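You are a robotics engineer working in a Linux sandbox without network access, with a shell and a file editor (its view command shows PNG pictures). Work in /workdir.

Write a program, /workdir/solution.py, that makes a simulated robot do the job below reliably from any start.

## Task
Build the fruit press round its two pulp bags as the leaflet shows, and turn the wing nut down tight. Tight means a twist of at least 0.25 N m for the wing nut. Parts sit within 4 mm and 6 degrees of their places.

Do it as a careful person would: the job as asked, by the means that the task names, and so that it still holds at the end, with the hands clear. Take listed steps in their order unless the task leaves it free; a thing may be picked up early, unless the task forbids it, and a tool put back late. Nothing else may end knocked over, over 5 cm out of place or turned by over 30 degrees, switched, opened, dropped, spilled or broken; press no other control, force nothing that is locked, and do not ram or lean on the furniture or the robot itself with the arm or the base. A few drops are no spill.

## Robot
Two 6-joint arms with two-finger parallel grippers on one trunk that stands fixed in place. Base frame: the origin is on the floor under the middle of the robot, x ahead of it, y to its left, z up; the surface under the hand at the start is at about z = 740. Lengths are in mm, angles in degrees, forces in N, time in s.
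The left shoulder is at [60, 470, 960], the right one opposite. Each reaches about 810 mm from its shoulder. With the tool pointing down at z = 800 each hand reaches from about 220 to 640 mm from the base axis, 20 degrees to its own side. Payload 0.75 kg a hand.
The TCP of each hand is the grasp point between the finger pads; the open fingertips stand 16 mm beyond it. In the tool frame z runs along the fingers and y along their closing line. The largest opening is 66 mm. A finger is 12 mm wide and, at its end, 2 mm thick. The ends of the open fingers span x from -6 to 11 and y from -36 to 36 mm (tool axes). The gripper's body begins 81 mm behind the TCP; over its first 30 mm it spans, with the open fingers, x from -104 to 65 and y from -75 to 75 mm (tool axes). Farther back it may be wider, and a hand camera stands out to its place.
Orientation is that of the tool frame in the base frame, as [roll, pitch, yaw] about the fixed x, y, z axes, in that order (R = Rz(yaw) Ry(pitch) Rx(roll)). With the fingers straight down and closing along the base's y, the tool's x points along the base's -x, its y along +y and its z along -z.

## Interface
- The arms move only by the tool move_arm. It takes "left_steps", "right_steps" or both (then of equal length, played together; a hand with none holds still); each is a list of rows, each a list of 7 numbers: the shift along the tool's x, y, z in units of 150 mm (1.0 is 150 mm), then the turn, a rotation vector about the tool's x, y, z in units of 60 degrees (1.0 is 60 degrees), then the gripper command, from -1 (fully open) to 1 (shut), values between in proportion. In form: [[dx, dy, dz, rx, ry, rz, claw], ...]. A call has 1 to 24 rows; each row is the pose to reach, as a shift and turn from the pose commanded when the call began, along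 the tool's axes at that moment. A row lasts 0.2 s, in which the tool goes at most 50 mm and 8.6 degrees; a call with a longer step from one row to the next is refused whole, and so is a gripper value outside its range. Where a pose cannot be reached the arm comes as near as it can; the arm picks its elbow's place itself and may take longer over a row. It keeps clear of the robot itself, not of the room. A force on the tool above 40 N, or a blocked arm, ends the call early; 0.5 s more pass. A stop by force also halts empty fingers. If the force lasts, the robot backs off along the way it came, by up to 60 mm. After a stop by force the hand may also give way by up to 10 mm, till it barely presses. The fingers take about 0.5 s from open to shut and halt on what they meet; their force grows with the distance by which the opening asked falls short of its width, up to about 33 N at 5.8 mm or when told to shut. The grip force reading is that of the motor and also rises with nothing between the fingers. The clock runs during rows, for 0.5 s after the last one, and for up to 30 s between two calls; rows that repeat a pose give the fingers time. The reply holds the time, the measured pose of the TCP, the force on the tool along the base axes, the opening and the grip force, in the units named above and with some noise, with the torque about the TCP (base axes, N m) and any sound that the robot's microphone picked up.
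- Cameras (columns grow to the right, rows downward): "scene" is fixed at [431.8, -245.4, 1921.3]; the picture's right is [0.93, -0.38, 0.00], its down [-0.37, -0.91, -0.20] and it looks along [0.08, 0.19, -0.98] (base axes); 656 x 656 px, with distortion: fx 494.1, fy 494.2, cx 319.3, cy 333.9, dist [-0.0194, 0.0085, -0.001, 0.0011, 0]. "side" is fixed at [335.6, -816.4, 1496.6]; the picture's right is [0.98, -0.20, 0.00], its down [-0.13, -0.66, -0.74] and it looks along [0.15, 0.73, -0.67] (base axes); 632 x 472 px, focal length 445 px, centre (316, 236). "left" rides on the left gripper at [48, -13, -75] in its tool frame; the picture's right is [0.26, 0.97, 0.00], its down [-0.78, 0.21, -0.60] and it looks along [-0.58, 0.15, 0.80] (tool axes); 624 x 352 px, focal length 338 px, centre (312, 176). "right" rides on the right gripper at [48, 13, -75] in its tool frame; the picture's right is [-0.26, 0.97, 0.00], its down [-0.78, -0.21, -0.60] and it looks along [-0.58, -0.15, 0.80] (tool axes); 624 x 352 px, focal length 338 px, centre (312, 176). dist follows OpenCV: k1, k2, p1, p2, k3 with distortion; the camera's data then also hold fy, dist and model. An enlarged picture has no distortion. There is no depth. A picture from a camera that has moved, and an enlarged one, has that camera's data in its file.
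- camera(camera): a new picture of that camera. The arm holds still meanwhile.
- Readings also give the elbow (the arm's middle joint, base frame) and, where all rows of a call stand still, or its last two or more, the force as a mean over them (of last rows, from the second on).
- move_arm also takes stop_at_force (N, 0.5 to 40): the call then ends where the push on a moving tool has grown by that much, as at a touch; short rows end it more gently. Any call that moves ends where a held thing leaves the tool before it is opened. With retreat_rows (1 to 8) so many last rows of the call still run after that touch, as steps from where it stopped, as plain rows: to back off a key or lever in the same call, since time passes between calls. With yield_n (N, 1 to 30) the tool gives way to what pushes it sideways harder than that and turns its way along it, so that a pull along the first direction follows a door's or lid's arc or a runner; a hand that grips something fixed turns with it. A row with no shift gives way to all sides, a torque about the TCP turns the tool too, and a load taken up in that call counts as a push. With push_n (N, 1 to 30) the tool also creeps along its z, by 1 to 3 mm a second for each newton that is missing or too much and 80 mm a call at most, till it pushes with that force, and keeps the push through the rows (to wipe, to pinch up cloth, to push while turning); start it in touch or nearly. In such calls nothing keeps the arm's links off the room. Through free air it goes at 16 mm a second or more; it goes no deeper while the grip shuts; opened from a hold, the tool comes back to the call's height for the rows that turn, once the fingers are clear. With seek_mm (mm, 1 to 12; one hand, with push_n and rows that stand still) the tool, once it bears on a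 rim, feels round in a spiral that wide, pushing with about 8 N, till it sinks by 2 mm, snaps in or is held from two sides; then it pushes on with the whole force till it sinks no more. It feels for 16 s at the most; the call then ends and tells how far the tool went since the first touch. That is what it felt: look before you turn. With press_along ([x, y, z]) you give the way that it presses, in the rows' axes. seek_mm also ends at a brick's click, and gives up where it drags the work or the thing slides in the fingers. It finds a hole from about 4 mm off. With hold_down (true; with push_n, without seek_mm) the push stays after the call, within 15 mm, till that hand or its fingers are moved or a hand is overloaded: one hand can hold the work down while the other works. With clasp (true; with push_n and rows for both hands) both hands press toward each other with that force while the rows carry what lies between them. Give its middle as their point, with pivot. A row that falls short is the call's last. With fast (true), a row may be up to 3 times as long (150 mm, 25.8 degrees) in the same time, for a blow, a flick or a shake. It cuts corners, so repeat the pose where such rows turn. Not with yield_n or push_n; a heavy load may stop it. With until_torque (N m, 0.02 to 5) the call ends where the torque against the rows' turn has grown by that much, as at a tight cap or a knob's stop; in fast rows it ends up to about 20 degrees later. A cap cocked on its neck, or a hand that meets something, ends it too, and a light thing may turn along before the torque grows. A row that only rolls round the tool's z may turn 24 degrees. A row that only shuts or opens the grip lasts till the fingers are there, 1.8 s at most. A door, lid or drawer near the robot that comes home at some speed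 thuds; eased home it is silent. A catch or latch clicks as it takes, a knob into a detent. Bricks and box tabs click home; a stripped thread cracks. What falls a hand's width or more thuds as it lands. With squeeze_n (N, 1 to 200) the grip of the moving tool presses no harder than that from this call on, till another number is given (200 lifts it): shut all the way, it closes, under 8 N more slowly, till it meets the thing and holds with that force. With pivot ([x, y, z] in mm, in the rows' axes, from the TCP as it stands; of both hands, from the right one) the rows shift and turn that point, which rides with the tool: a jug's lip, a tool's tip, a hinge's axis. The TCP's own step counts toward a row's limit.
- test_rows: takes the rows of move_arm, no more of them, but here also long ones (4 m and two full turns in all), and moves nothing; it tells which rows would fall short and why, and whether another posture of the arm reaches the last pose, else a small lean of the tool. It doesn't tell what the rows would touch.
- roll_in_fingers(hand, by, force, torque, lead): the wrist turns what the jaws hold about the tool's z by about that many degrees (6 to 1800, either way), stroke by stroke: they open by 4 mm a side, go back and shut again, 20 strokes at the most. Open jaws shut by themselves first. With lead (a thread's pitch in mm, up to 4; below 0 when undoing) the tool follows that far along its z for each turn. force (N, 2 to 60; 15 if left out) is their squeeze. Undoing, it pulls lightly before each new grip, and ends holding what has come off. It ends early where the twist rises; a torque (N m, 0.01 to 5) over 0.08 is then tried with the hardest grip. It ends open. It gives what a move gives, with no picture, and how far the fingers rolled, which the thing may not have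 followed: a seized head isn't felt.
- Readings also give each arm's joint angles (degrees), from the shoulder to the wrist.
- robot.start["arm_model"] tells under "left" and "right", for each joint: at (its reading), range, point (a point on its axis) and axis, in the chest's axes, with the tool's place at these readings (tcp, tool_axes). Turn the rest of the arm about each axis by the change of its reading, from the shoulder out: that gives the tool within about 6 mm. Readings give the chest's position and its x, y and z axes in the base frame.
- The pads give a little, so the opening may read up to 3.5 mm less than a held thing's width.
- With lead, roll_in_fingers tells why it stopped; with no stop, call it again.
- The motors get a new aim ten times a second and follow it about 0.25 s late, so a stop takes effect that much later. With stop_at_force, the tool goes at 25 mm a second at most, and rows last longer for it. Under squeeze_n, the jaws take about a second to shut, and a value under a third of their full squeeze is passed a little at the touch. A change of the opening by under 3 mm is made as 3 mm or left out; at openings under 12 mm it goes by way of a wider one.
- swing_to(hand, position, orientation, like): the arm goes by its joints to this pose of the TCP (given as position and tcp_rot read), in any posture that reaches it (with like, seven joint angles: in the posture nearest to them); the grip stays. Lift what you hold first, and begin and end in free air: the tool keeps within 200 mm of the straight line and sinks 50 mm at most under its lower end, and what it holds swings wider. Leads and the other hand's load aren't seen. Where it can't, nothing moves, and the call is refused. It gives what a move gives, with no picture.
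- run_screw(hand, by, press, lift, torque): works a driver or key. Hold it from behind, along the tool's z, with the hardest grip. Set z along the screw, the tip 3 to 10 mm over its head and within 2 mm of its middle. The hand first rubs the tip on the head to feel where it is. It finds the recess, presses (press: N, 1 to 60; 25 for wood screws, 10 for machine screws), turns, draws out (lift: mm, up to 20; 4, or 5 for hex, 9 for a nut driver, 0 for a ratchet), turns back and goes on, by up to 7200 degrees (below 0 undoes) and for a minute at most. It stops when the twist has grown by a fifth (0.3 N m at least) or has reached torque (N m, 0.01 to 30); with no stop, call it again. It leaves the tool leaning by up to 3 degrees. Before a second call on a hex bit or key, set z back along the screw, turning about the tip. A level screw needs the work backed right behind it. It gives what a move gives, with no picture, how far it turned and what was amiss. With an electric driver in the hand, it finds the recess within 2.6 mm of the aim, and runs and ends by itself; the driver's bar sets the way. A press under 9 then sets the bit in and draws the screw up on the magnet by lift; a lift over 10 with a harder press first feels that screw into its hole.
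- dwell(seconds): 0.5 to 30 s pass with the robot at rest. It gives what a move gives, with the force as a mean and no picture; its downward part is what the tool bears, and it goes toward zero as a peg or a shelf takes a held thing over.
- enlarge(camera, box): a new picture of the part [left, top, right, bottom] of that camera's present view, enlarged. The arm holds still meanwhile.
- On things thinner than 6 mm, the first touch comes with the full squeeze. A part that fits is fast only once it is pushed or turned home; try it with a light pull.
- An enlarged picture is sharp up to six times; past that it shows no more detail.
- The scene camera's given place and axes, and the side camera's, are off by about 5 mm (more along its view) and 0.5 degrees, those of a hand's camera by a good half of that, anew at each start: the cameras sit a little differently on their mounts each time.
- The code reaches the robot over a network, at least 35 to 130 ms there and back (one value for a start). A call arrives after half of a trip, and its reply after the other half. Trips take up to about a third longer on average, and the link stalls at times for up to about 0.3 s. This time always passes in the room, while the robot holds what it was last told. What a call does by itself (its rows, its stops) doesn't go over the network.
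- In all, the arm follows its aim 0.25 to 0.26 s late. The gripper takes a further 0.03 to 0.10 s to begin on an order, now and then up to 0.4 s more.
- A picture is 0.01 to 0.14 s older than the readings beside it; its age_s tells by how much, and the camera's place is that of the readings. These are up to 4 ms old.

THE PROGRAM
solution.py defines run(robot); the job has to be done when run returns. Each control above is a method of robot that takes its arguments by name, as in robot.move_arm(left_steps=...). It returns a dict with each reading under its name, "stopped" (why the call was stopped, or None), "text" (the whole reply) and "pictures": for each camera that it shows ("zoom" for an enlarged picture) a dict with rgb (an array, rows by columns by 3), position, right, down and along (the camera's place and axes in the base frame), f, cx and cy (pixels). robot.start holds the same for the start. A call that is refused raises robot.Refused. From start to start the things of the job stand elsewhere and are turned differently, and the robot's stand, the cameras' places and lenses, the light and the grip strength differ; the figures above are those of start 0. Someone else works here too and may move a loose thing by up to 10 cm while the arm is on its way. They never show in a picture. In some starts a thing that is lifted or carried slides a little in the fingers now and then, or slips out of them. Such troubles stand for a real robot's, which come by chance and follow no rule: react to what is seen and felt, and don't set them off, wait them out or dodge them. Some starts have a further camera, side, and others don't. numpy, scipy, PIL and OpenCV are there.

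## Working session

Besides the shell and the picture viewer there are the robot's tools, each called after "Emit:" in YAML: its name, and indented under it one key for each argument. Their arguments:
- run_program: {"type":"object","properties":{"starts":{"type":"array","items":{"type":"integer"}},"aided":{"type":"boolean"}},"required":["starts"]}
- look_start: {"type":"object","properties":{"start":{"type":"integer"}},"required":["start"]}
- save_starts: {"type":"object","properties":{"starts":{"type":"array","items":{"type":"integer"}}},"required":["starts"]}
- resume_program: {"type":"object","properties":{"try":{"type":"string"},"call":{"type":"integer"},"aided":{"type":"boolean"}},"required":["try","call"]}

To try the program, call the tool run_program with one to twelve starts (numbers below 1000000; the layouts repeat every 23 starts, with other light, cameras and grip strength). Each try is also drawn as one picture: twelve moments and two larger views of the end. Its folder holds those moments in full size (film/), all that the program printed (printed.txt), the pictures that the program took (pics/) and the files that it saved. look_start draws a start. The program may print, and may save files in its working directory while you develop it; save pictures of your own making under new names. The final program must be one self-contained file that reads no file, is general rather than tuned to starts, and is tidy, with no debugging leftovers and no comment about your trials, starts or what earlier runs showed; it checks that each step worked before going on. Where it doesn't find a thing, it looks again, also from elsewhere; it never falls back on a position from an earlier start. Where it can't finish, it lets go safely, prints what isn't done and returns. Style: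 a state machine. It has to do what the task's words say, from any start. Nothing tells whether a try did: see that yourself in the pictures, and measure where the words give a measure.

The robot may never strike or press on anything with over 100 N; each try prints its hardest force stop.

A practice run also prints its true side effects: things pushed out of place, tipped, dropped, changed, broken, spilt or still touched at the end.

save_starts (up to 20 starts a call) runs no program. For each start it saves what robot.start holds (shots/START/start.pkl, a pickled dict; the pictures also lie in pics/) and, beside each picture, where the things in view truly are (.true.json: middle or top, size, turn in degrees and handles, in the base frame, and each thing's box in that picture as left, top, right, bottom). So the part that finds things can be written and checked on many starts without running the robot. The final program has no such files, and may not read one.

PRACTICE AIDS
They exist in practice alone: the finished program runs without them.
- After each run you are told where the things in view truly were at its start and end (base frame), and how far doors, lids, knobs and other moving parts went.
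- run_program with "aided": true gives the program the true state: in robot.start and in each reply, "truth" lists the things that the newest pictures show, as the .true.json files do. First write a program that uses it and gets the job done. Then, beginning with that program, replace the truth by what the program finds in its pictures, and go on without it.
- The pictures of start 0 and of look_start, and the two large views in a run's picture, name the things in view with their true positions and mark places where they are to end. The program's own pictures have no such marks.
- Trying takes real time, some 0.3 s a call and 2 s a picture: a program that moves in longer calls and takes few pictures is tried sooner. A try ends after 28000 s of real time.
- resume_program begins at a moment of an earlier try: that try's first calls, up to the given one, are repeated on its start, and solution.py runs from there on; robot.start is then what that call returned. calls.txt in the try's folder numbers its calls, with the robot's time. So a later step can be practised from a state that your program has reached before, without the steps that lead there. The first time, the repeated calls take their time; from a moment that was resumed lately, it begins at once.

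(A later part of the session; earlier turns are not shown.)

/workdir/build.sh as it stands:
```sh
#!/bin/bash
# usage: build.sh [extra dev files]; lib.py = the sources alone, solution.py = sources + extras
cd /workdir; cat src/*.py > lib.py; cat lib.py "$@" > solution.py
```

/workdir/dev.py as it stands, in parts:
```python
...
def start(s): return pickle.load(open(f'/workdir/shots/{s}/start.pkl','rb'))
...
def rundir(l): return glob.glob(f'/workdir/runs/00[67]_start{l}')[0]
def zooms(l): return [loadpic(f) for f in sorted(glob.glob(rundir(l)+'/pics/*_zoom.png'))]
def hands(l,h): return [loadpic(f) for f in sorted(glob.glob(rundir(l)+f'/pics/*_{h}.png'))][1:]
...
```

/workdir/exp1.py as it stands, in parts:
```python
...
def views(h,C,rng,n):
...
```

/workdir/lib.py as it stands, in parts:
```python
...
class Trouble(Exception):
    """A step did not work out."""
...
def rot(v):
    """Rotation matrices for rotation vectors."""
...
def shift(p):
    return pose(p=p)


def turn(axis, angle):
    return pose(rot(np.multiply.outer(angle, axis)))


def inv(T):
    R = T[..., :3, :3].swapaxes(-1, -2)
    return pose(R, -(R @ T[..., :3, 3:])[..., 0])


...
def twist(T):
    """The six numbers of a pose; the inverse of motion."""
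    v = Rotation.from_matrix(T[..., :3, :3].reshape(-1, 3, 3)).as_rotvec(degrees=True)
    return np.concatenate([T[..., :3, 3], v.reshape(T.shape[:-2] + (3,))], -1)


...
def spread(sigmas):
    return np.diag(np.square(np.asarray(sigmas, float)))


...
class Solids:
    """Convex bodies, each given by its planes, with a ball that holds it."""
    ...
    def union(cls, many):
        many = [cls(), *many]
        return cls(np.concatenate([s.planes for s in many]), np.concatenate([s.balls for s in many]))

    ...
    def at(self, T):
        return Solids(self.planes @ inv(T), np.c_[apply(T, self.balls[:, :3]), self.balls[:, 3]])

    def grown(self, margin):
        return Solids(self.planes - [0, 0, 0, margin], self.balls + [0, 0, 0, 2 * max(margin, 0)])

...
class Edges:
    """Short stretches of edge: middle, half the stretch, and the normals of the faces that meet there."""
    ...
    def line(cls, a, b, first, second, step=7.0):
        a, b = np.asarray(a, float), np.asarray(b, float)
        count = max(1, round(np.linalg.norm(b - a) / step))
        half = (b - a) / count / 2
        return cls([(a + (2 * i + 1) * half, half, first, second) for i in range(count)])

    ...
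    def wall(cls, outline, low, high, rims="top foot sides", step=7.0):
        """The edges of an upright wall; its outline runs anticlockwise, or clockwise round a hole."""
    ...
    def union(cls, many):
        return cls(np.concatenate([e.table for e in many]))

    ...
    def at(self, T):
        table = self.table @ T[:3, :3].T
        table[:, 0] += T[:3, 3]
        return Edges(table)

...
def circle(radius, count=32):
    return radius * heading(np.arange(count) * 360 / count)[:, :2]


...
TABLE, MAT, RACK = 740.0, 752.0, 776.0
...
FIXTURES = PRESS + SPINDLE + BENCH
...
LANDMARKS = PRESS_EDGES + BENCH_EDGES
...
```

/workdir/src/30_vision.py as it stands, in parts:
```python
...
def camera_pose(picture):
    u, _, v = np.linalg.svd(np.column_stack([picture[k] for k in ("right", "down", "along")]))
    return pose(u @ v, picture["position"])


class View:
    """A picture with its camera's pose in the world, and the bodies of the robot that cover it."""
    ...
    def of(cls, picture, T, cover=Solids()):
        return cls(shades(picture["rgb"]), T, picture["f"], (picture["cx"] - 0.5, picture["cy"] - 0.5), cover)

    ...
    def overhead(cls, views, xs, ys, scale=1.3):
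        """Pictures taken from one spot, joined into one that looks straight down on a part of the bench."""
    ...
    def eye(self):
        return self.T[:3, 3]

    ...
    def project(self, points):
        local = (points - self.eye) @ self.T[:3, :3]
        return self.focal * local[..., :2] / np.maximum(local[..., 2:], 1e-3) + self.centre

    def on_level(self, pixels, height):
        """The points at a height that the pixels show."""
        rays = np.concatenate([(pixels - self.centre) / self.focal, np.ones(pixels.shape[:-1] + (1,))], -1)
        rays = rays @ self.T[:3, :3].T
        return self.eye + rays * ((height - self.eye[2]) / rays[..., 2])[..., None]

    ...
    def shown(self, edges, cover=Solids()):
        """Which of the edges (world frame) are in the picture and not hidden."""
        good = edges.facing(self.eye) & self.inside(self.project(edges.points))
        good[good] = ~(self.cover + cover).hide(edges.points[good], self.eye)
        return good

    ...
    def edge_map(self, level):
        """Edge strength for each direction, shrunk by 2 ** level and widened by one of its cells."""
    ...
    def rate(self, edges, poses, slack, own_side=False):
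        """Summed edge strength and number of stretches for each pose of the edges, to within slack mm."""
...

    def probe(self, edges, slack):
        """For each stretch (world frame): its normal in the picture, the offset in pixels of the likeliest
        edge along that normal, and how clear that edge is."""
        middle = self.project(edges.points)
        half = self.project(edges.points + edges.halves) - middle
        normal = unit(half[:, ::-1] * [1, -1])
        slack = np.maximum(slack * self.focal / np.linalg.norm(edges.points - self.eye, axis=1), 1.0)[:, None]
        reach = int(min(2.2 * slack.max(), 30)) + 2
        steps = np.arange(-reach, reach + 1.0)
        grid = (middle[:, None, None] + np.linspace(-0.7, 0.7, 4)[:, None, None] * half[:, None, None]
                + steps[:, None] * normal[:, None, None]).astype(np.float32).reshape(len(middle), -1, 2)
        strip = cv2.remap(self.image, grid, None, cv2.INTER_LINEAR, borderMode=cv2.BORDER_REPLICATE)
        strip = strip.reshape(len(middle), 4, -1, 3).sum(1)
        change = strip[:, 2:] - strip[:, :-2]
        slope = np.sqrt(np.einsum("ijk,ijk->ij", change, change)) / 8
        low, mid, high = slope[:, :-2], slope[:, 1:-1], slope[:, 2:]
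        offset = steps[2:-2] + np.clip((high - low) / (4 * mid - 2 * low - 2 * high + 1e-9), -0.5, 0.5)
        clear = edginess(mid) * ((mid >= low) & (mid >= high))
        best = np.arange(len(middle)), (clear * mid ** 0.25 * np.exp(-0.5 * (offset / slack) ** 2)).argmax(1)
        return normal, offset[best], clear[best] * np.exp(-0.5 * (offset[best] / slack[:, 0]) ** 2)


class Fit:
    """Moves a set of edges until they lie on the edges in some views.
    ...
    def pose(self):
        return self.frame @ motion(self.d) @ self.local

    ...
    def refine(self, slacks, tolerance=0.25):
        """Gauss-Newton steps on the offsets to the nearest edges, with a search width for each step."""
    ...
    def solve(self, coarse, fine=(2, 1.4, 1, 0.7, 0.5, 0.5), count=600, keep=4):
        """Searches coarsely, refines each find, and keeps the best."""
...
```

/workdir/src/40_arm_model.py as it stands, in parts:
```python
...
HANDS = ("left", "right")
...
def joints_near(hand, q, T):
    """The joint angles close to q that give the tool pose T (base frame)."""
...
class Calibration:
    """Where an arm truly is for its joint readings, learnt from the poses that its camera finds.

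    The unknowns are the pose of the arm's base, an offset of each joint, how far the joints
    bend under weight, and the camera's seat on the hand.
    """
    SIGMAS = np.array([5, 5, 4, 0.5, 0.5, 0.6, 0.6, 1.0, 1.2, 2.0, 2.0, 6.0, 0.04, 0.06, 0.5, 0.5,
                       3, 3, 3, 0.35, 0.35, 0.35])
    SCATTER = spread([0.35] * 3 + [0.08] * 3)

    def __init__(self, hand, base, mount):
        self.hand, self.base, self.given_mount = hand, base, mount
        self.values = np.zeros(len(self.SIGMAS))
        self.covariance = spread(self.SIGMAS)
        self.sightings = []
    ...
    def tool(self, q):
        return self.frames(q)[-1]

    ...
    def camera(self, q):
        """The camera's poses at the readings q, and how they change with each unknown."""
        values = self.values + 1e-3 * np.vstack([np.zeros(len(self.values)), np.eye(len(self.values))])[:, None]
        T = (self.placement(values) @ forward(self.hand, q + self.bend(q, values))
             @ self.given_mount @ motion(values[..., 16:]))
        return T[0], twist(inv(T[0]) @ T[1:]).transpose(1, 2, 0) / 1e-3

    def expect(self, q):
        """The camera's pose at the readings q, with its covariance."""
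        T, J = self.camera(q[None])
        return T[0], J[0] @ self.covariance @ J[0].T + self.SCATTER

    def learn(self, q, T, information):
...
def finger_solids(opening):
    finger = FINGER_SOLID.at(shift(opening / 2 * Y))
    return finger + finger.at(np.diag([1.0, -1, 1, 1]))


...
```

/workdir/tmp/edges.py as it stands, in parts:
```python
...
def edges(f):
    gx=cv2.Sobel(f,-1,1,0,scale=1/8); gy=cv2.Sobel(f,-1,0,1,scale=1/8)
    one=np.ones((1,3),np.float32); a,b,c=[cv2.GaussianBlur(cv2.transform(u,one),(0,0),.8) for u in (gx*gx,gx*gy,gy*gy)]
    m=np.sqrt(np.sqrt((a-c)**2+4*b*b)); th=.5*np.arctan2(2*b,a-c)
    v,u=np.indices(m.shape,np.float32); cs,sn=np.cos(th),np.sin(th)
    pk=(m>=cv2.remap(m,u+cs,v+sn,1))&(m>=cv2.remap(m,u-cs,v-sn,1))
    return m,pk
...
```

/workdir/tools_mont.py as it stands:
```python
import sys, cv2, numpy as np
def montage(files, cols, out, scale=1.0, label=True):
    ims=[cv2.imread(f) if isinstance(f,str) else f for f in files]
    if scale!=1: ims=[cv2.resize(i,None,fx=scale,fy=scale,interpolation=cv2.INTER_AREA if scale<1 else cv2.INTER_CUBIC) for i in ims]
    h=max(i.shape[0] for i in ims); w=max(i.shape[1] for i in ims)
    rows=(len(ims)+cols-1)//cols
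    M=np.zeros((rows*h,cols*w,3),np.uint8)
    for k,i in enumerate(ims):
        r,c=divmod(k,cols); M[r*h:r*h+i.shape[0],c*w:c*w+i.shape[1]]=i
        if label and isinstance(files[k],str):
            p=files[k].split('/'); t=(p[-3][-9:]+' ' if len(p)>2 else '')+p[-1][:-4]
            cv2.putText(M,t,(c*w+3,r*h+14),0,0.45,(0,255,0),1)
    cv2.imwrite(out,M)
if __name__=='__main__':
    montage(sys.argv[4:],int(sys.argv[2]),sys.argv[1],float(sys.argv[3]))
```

```bash
cd /workdir && python3 - <<'EOF'
s=open('src/30_vision.py').read()
s=s.replace('''    def probe(self, edges, slack):''','''    def scan(self, edges, turns, height, most, level=1):
        """The poses at which level edges, at about that height, match this overhead view best."""
        scale = self.focal / (self.eye[2] - height) / 2 ** level
        pad = int(np.linalg.norm(edges.points[:, :2], axis=1).max() * scale) + 2
        table = self.edge_map(level)
        rows, columns = table.shape[:2]
        planes = np.pad(np.moveaxis(table, 2, 0), ((0, 0), (pad, pad), (pad, pad))).astype(np.uint16, order="C")
        best, best_turn = np.zeros((rows, columns), np.uint16), np.zeros((rows, columns), np.float32)
        for angle in turns:
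            turned = edges.at(turn(Z, angle))
            ways = np.rint(np.arctan2(-turned.halves[:, 1], turned.halves[:, 0]) * self.BINS / np.pi) % self.BINS
            total = np.zeros_like(best)
            for way, (u, v) in zip(ways.astype(int), np.rint(turned.points[:, :2] * [scale, -scale]).astype(int) + pad):
                total += planes[way, v:v + rows, u:u + columns]
            np.copyto(best_turn, angle, where=total > best)
            np.maximum(best, total, out=best)
        smooth = cv2.GaussianBlur(best.astype(np.float32), (0, 0), 0.8)
        v, u = np.nonzero((smooth == cv2.dilate(smooth, np.ones((7, 7)))) & (best > 0.15 * 255 * len(edges)))
        order = np.argsort(-smooth[v, u])[:most]
        pixels = (np.c_[u, v][order] + 0.5) * 2 ** level - 0.5
        return pose(rot(np.outer(best_turn[v, u][order], Z)), self.on_level(pixels, height))

    def probe(self, edges, slack):''')
s+='''

def locate_camera(view, covariance, cover=Solids(), landmarks=LANDMARKS):
    """Corrects a view's pose by the fixed things that it shows; gives the fit."""
    fit = Fit(landmarks, np.eye(4), [view], view.T, covariance, cover, FIXTURES)
    reach = np.linalg.norm(view.eye - MAT * Z)
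    blur = np.sqrt(np.trace(covariance[:3, :3]) + np.trace(covariance[3:, 3:]) * (np.radians(reach) / 2) ** 2)
    if blur > 4:
        fit.solve([s for s in (12, 8, 5, 3, 2) if s < blur], count=900)
    else:
        fit.refine((2.5, 1.5, 1, 0.7, 0.5, 0.5))
    view.T = inv(fit.pose) @ view.T
    return fit


def find_kit(picture):
    """The base frame's pose in the world, from a picture of the scene camera."""
    view = View.overhead([View.of(picture, camera_pose(picture))], (150, 1000), (-800, 800), 0.7)
    rim = Edges.union(Edges.wall(circle(radius, 40), 0, 0, "top", 20) for radius in (104, 69))
    centres = view.scan(rim, [0], 812, 5, level=0)[:, :3, 3] * [1, 1, 0]
    poses = (shift(centres)[:, None] @ turn(Z, np.arange(0, 360, 1.0))).reshape(-1, 4, 4)
    if not len(poses):
        raise Trouble("the press is not in view")
    return inv(poses[view.rate(LANDMARKS[LANDMARKS.first[:, 2] > 0.9][::3], poses, 4)[0].argmax()])
'''
open('src/30_vision.py','w').write(s)
s=open('src/40_arm_model.py').read()
s=s.replace("[5, 5, 4, 0.5, 0.5, 0.6, 0.6,","[11, 11, 4, 0.5, 0.5, 0.9, 0.6,")
open('src/40_arm_model.py','w').write(s)
EOF
cat > dv.py <<'EOF'
import sys; sys.path.insert(0,'/workdir')
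import dev, pickle, time, glob, json
from lib import *
from tools_mont import montage
np.set_printoptions(precision=2,suppress=True,linewidth=200)
def read_pose(r,h): return pose(Rotation.from_euler('xyz',r[h+'_tcp_rot'],degrees=True).as_matrix(),r[h+'_position'])
def unshade(view):
    M=np.array([[0.33,0.34,0.33],[1.2,-1.2,0],[0,0.7,-0.7]]); return np.ascontiguousarray(np.clip(np.exp(view.image@np.linalg.inv(M).T)-12,0,255)[...,::-1].astype(np.uint8))
def draw(view,items,scale=2,cover=Solids(),gamma=.8):
    im=cv2.resize((255*(unshade(view)/255)**gamma).astype(np.uint8),None,fx=scale,fy=scale,interpolation=cv2.INTER_CUBIC)
    for it in items:
        e,col=it[:2]; e=e[view.shown(e,it[2] if len(it)>2 else cover)]
        for a,b in zip(view.project(e.points-.55*e.halves),view.project(e.points+.55*e.halves)):
            cv2.line(im,tuple((((a+.5)*scale-.5)*16).astype(int).tolist()),tuple((((b+.5)*scale-.5)*16).astype(int).tolist()),col,1,cv2.LINE_AA,4)
    return im
def dataset(l,verbose=False):
    Zs=dev.zooms(l); st=dev.start(l); t0=time.process_time()
    base=find_kit(Zs[0]); T0=base@camera_pose(Zs[0])
    top=View.overhead([View.of(p,T0) for p in Zs[1:]],(-300,290),(-640,640)); before=top.T
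    f=locate_camera(top,spread([12,12,8,.5,.5,.6])); t1=time.process_time()
    if verbose: print(l,'kit',twist(inv(base)),'scene',f.d,round(f.quality,2),round(t1-t0,1),'s')
    log=pickle.load(open(dev.rundir(l)+'/log.pkl','rb')); views={}; cal={}
    for h in HANDS:
        mount=inv(read_pose(st,h))@camera_pose(st['pictures'][h]); c=cal[h]=Calibration(h,base,mount); views[h]=[]; out=[]
        for p,e in zip(dev.hands(l,h),[e for e in log if e['h']==h]):
            q=joints_near(h,np.delete(e['r'][h+'_joint angles'],2),camera_pose(p)@inv(mount))
            T,cov=c.expect(q); v=View.of(p,T); 
            v.cover=finger_solids(66).grown(3).at(c.tool(q))
            f=locate_camera(v,cov); c.learn(q,v.T,f.information); v.q=q; v.cover=finger_solids(66).grown(2).at(v.T@inv(c.mount)); views[h].append(v)
            out.append(f'{f.quality:.2f}/{f.count:.0f}/{np.linalg.norm(f.d[:3]):.1f}')
        res=np.array([twist(inv(c.expect(v.q)[0])@v.T) for v in views[h]])
        if verbose: print('  ',h[0],' '.join(out),'res',np.abs(res[:,:3]).max().round(1),np.abs(res[:,3:]).max().round(2),'roll',c.values[11].round(1),'cam',c.values[16:].round(1),round(time.process_time()-t1,1),'s'); t1=time.process_time()
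    return dict(base=base,top=top,views=views,cal=cal)
EOF
./build.sh; export OMP_NUM_THREADS=1 OPENBLAS_NUM_THREADS=1; python3 -c "
from dv import *
for l in range(23): D=dataset(l,True)
"
```

```text
0 kit [526.32 -22.08  -0.     0.     0.     0.  ] scene [-4.07 -2.98 -1.74 -0.28 -0.05  0.22] 0.81 1.3 s
   l 0.76/215/14.7 0.72/195/4.7 0.69/313/1.6 0.66/58/6.6 0.63/51/1.3 0.66/119/0.8 res 2.4 0.41 roll 8.7 cam [-0.   3.4 -3.6  0.5  0.1  0. ] 0.4 s
   r 0.80/275/8.1 0.78/230/1.1 0.73/308/2.8 0.84/73/1.1 0.63/27/0.3 0.74/172/1.0 res 0.7 0.14 roll 0.1 cam [-0.   1.1  2.6  0.1 -0.1 -0.1] 0.3 s
1 kit [567.42  25.09  -0.     0.     0.     0.  ] scene [ 7.07 -9.18 -1.11 -0.65 -0.28  0.13] 0.79 0.9 s
   l 0.89/281/2.7 0.89/303/2.8 0.82/214/5.2 0.79/167/3.5 0.67/100/1.7 0.87/89/0.6 res 1.0 0.14 roll -3.4 cam [ 1.4 -2.6  0.3  0.5 -0.1 -0.1] 0.3 s
   r 0.80/315/8.5 0.28/256/1.2 0.71/246/3.3 0.78/73/1.4 0.64/29/0.9 0.32/151/0.7 res 0.9 0.18 roll -2.0 cam [-1.3  2.7  0.4  0.3  0.3  0.2] 0.3 s
2 kit [506.62 -29.72  -0.     0.     0.     0.  ] scene [  7.76 -14.97   2.28  -0.87  -0.3    0.24] 0.78 0.8 s
   l 0.84/256/18.7 0.42/232/1.9 0.75/317/4.2 0.66/72/2.5 0.44/52/1.3 0.75/150/0.8 res 1.6 0.21 roll 2.1 cam [-3.1 -0.3 -3.1 -0.1 -0.4 -0.3] 0.4 s
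   r 0.89/265/13.3 0.40/221/2.6 0.79/296/5.1 0.82/95/3.5 0.74/27/0.5 0.40/157/0.8 res 2.0 0.31 roll -1.0 cam [ 2.1  1.2 -2.1 -0.2 -0.3 -0.3] 0.4 s
3 kit [532.98  86.48  -0.     0.     0.     0.  ] scene [-6.07 -4.35 -1.83 -0.31  0.09  0.1 ] 0.79 0.7 s
   l 0.88/238/22.8 0.40/280/1.4 0.79/277/3.6 0.71/170/3.2 0.71/116/1.3 0.85/159/1.0 res 1.2 0.21 roll 2.2 cam [ 0.9  0.5 -3.2  0.4 -0.1 -0.1] 0.4 s
   r 0.87/185/13.8 0.86/157/2.0 0.83/270/9.1 0.83/37/2.7 0.82/21/0.2 0.83/151/0.5 res 1.0 0.19 roll -3.2 cam [-2.  -1.  -7.5 -0.1 -0.1 -0.1] 0.3 s
4 kit [501.79 -27.17  -0.     0.     0.    -1.  ] scene [ 11.28 -11.33  -6.44  -0.5   -0.57  -0.56] 0.79 0.8 s
   l 0.82/281/16.9 0.37/246/2.3 0.70/323/6.3 0.71/87/3.7 0.65/69/1.4 0.76/179/1.6 res 2.2 0.26 roll 2.0 cam [-1.9  0.9  3.5  0.1 -0.2 -0.1] 0.3 s
   r 0.62/229/21.5 0.37/202/1.3 0.22/196/0.9 0.46/96/14.5 0.17/26/0.7 0.20/122/0.8 res 0.9 0.18 roll -0.6 cam [-0.4  0.8  0.1  0.3 -0.1 -0. ] 0.3 s
5 kit [560.26 -67.18  -0.     0.     0.     0.  ] scene [ 8.94 -5.49  8.71 -0.38 -0.45  0.28] 0.81 0.8 s
   l 0.76/276/14.3 0.36/243/1.4 0.70/269/5.0 0.71/52/5.6 0.40/40/0.7 0.74/97/1.6 res 0.9 0.18 roll -0.0 cam [-3.9  0.2  0.7 -0.3 -0.   0. ] 0.3 s
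   r 0.57/277/4.9 0.65/278/4.4 0.54/278/5.5 0.36/75/5.9 0.65/30/0.7 0.33/100/0.9 res 1.9 0.26 roll 3.1 cam [ 1.5  4.5  0.   0.9 -0.5 -0.4] 0.4 s
6 kit [514.27 -12.14  -0.     0.     0.    -1.  ] scene [ 2.44  6.48 -1.82  0.19 -0.08 -0.61] 0.78 0.9 s
   l 0.84/221/16.7 0.33/216/2.6 0.55/309/6.3 0.61/94/13.3 0.57/59/1.3 0.21/130/0.2 res 1.3 0.18 roll 3.2 cam [ 1.6  2.2 -2.4 -0.7  0.8  0.6] 0.4 s
   r 0.80/281/14.3 0.76/236/1.2 0.73/301/2.0 0.79/97/5.3 0.71/28/0.4 0.78/157/0.9 res 1.2 0.11 roll -2.5 cam [ 1.7 -0.8  0.6  0.1  0.  -0. ] 0.4 s
7 kit [515.23 -22.58  -0.     0.     0.     0.  ] scene [12.25 -7.39 -7.7  -0.27 -0.47  0.01] 0.78 0.9 s
   l 0.90/265/10.2 0.84/257/2.1 0.81/315/3.0 0.70/86/1.3 0.60/52/0.9 0.83/165/0.3 res 1.0 0.22 roll -2.2 cam [-2.8 -1.1  1.8  0.2  0.1  0.1] 0.5 s
   r 0.76/279/7.9 0.70/247/2.7 0.75/308/5.6 0.80/82/6.0 0.79/25/1.6 0.75/188/1.9 res 1.9 0.92 roll -3.1 cam [ 2.4  1.8 -3.4  0.3 -0.2 -0.2] 0.4 s
8 kit [521.85  95.28  -0.     0.     0.     0.  ] scene [  4.97   9.3  -12.43   0.12  -0.15  -0.25] 0.82 0.8 s
   l 0.87/235/15.0 0.88/274/2.2 0.85/272/7.7 0.76/145/6.8 0.67/109/1.0 0.88/145/0.5 res 1.4 0.22 roll 1.4 cam [-4.6  2.   0.9  0.2 -0.1 -0. ] 0.4 s
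   r 0.83/153/25.0 0.80/110/1.7 0.74/215/3.1 0.77/35/1.5 0.84/18/0.3 0.77/94/0.5 res 3.0 0.5 roll 3.2 cam [ 0.1  0.1 -1.3  0.2  0.   0. ] 0.4 s
9 kit [525.47 -13.14  -0.     0.     0.     2.  ] scene [-7.65 -1.73  2.51  0.03 -0.04  1.19] 0.81 0.8 s
   l 0.75/277/5.0 0.37/257/1.8 0.65/314/4.8 0.61/63/6.2 0.33/49/0.6 0.67/190/1.2 res 2.5 0.48 roll -1.1 cam [ 0.3  2.2  0.2 -0.1 -0.6 -0.4] 0.3 s
   r 0.90/288/16.2 0.88/257/2.0 0.85/340/1.8 0.87/90/2.3 0.76/39/0.3 0.83/189/1.3 res 1.0 0.15 roll -1.3 cam [ 1.4  2.7 -1.9  0.2 -0.1 -0.1] 0.3 s
10 kit [519.96 -14.66  -0.     0.     0.     1.  ] scene [ 5.69 -0.55  2.37  0.02 -0.34  0.63] 0.8 0.8 s
   l 0.85/281/7.6 0.38/270/1.0 0.77/310/2.7 0.73/97/1.3 0.68/56/2.3 0.80/177/1.0 res 1.9 0.13 roll -3.3 cam [-0.8 -1.1 -1.9 -0.1 -0.1 -0.1] 0.5 s
   r 0.92/278/6.8 0.88/229/1.7 0.89/313/1.7 0.92/72/1.1 0.73/30/0.3 0.86/169/1.4 res 1.0 0.18 roll 1.4 cam [-0.4  1.3  1.1  0.2  0.1  0.1] 0.4 s
11 kit [520.17 -18.41  -0.     0.     0.     0.  ] scene [-2.33 -3.45  7.3  -0.34  0.16  0.01] 0.83 1.0 s
   l 0.76/293/8.2 0.37/265/0.9 0.69/322/8.4 0.60/84/3.2 0.27/51/0.7 0.49/198/2.5 res 2.4 0.27 roll -0.7 cam [-4.3  3.1  2.1  0.3 -0.7 -0.5] 0.5 s
   r 0.77/270/6.8 0.74/228/1.1 0.69/314/3.0 0.75/69/0.7 0.61/26/0.2 0.72/180/1.0 res 0.7 0.1 roll 1.5 cam [ 0.1  3.4 -0.1  0.1 -0.1 -0. ] 0.5 s
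12 kit [516.04 -16.17  -0.     0.     0.     1.  ] scene [ 7.38 -0.16  6.7   0.03 -0.57  1.27] 0.75 1.0 s
   l 0.86/225/11.7 0.78/220/2.1 0.76/299/7.6 0.68/54/2.2 0.53/45/1.0 0.65/148/1.1 res 1.2 0.19 roll 1.5 cam [-0.3  2.8  2.4  0.2 -0.2 -0.1] 0.5 s
   r 0.86/284/10.4 0.81/229/1.3 0.73/322/3.3 0.81/90/1.3 0.71/39/0.5 0.77/169/0.7 res 0.4 0.13 roll 1.5 cam [-0.2  0.1 -3.2  0.1 -0.  -0. ] 0.5 s
13 kit [577.24  66.75  -0.     0.     0.     0.  ] scene [ -2.27 -12.45   7.78  -0.58  -0.02   0.33] 0.78 0.8 s
   l 0.74/234/19.5 0.71/260/1.0 0.71/254/4.5 0.71/140/2.5 0.69/116/1.1 0.77/84/0.8 res 0.7 0.14 roll 3.4 cam [-2.5 -2.3  0.9  0.2 -0.2 -0.2] 0.5 s
   r 0.78/229/11.5 0.71/200/2.8 0.74/179/2.1 0.70/42/0.8 0.73/25/0.2 0.79/118/0.9 res 1.3 0.21 roll -2.2 cam [-2.  -1.1  1.7  0.2 -0.  -0. ] 0.4 s
14 kit [509.07  79.4   -0.     0.     0.     0.  ] scene [ 2.6  -8.02  5.77 -0.25 -0.23 -0.45] 0.76 1.0 s
   l 0.83/249/6.7 0.85/298/2.7 0.80/273/4.7 0.74/144/4.9 0.80/108/0.5 0.43/140/1.5 res 1.8 0.46 roll -0.3 cam [-1.5 -0.1  0.6 -0.2  0.1  0.1] 0.5 s
   r 0.86/186/14.0 0.86/149/2.6 0.82/265/3.4 0.77/37/1.8 0.57/22/0.3 0.75/138/1.6 res 1.6 0.26 roll -3.2 cam [ 0.3  1.  -2.1  0.  -0.  -0. ] 0.5 s
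15 kit [522.02 -11.96  -0.     0.     0.     0.  ] scene [ 1.24  4.92 -7.01  0.2   0.05  0.2 ] 0.78 1.0 s
   l 0.89/254/17.8 0.81/239/3.4 0.78/308/4.9 0.69/110/2.9 0.65/61/1.3 0.49/154/0.6 res 1.2 0.3 roll -0.6 cam [ 3.  -1.7 -1.1  0.4  0.1  0. ] 0.5 s
   r 0.88/282/12.1 0.84/233/1.2 0.80/323/3.5 0.82/104/2.9 0.81/43/0.9 0.43/159/0.2 res 0.7 0.24 roll 1.3 cam [-1.6 -1.  -1.   0.1 -0.2 -0.1] 0.5 s
16 kit [519.13 -21.83  -0.     0.     0.     0.  ] scene [-1.61 -5.81  2.52 -0.51  0.17 -0.33] 0.84 0.9 s
   l 0.86/232/12.7 0.79/234/2.4 0.76/310/4.7 0.70/54/3.5 0.62/46/1.5 0.71/154/0.9 res 1.8 0.2 roll 2.1 cam [-2.5  1.2  2.   0.1 -0.2 -0.1] 0.3 s
   r 0.81/263/12.5 0.84/231/1.9 0.84/303/3.6 0.86/64/4.5 0.83/24/0.6 0.83/183/1.4 res 1.7 0.57 roll 0.7 cam [ 0.5  0.1  1.3  0.2 -0.1 -0.1] 0.4 s
17 kit [526.7  -11.66  -0.     0.     0.     0.  ] scene [-4.96  5.48  4.92  0.15  0.12 -0.34] 0.79 0.9 s
   l 0.87/278/19.0 0.84/259/1.5 0.78/323/5.8 0.73/110/5.6 0.67/76/0.8 0.84/176/1.3 res 1.3 0.42 roll -1.8 cam [ 0.6 -1.4 -4.4  0.4 -0.2 -0.2] 0.4 s
   r 0.90/280/13.4 0.86/239/1.3 0.83/319/5.0 0.86/74/2.3 0.78/29/0.2 0.86/185/0.7 res 0.7 0.14 roll -2.1 cam [1.6 4.7 0.1 0.2 0.3 0.2] 0.4 s
18 kit [537.    -6.31  -0.     0.     0.     0.  ] scene [-9.61  6.08  6.2   0.22  0.45 -0.01] 0.82 0.9 s
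   l 0.70/244/15.0 0.61/249/3.0 0.58/313/2.7 0.67/83/4.5 0.64/45/1.3 0.59/155/0.7 res 1.2 0.23 roll -1.4 cam [-1.5 -1.5  0.4  0.   0.1  0.1] 0.4 s
   r 0.80/291/23.0 0.27/273/2.0 0.54/347/8.6 0.79/104/6.8 0.65/48/1.2 0.33/236/1.5 res 2.6 0.51 roll -6.2 cam [4.6 0.8 1.2 0.5 0.6 0.4] 0.5 s
19 kit [522.72 -18.99  -0.     0.     0.     0.  ] scene [ 2.37 -2.84  1.86 -0.32 -0.13 -0.12] 0.8 1.0 s
   l 0.86/212/7.4 0.51/228/4.3 0.75/313/7.3 0.63/74/3.1 0.62/53/0.7 0.33/149/1.0 res 2.2 0.23 roll 1.3 cam [ 3.9  0.5 -4.8 -0.4  0.6  0.4] 0.3 s
   r 0.61/250/8.7 0.40/215/1.5 0.62/292/7.5 0.46/67/6.5 0.37/27/0.7 0.57/184/2.8 res 2.3 0.23 roll -0.9 cam [-4.7  2.8  0.9  0.7 -0.3 -0.1] 0.3 s
20 kit [560.69  24.82  -0.     0.     0.     0.  ] scene [13.51 -5.36  5.92 -0.48 -0.68 -0.01] 0.83 0.8 s
   l 0.73/298/8.3 0.71/294/0.6 0.65/244/0.6 0.67/134/1.9 0.55/92/1.5 0.74/94/0.4 res 1.2 0.16 roll 1.1 cam [ 0.  -0.  -0.3  0.1  0.   0. ] 0.3 s
   r 0.63/266/2.0 0.63/230/4.3 0.66/207/9.2 0.82/70/5.2 0.47/28/0.4 0.74/113/0.7 res 2.8 0.78 roll -1.6 cam [1.7 6.2 1.4 0.2 0.3 0.2] 0.3 s
21 kit [517.22  74.34  -0.     0.     0.     0.  ] scene [-0.45 -7.82 12.99 -0.47  0.19  0.15] 0.78 0.8 s
   l 0.84/254/13.4 0.76/293/1.9 0.84/264/3.8 0.82/138/2.0 0.76/97/1.3 0.84/154/0.4 res 1.1 0.18 roll 3.2 cam [-1.2  1.1 -5.7  0.3  0.1  0.1] 0.3 s
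   r 0.89/198/21.3 0.44/150/1.8 0.82/310/3.4 0.70/36/5.4 0.57/20/1.0 0.83/152/1.3 res 0.9 0.16 roll 0.3 cam [ 0.2 -0.4 -2.9 -0.2 -0.1 -0.1] 0.3 s
22 kit [514.38  68.91  -0.     0.     0.     1.  ] scene [  5.37 -22.07  12.64  -0.54  -0.29   0.45] 0.82 0.8 s
   l 0.80/244/15.1 0.83/279/2.0 0.81/273/1.8 0.71/156/5.3 0.60/119/1.6 0.84/141/0.4 res 1.3 0.19 roll 5.1 cam [ 0.8  0.3 -1.9  0.3  0.2  0.1] 0.4 s
   r 0.79/155/8.1 0.73/120/6.6 0.73/193/3.9 0.68/34/5.9 0.56/18/0.4 0.74/91/1.4 res 5.9 0.97 roll 1.3 cam [1.9 0.9 1.7 0.4 0.  0. ] 0.3 s
```

```bash
cd /workdir && ls && wc -l src/*.py dv.py dev.py && cat build.sh
```

```text
build.sh
dev.py
dv.py
exp1.py
exp2.py
exp3.py
exp4.py
exp_arm.py
exp_arm2.py
exp_ba.py
exp_ba2.py
exp_fit.py
kin.py
lib.py
mock0.py
pics
runs
shots
solution.py
src
start0
tmp
tools_mont.py
  235 src/10_geometry.py
   40 src/20_kit.py
  284 src/30_vision.py
  196 src/40_arm_model.py
   33 dv.py
   48 dev.py
  836 total
#!/bin/bash
# usage: build.sh [extra dev files]; lib.py = the sources alone, solution.py = sources + extras
cd /workdir; cat src/*.py > lib.py; cat lib.py "$@" > solution.py
```

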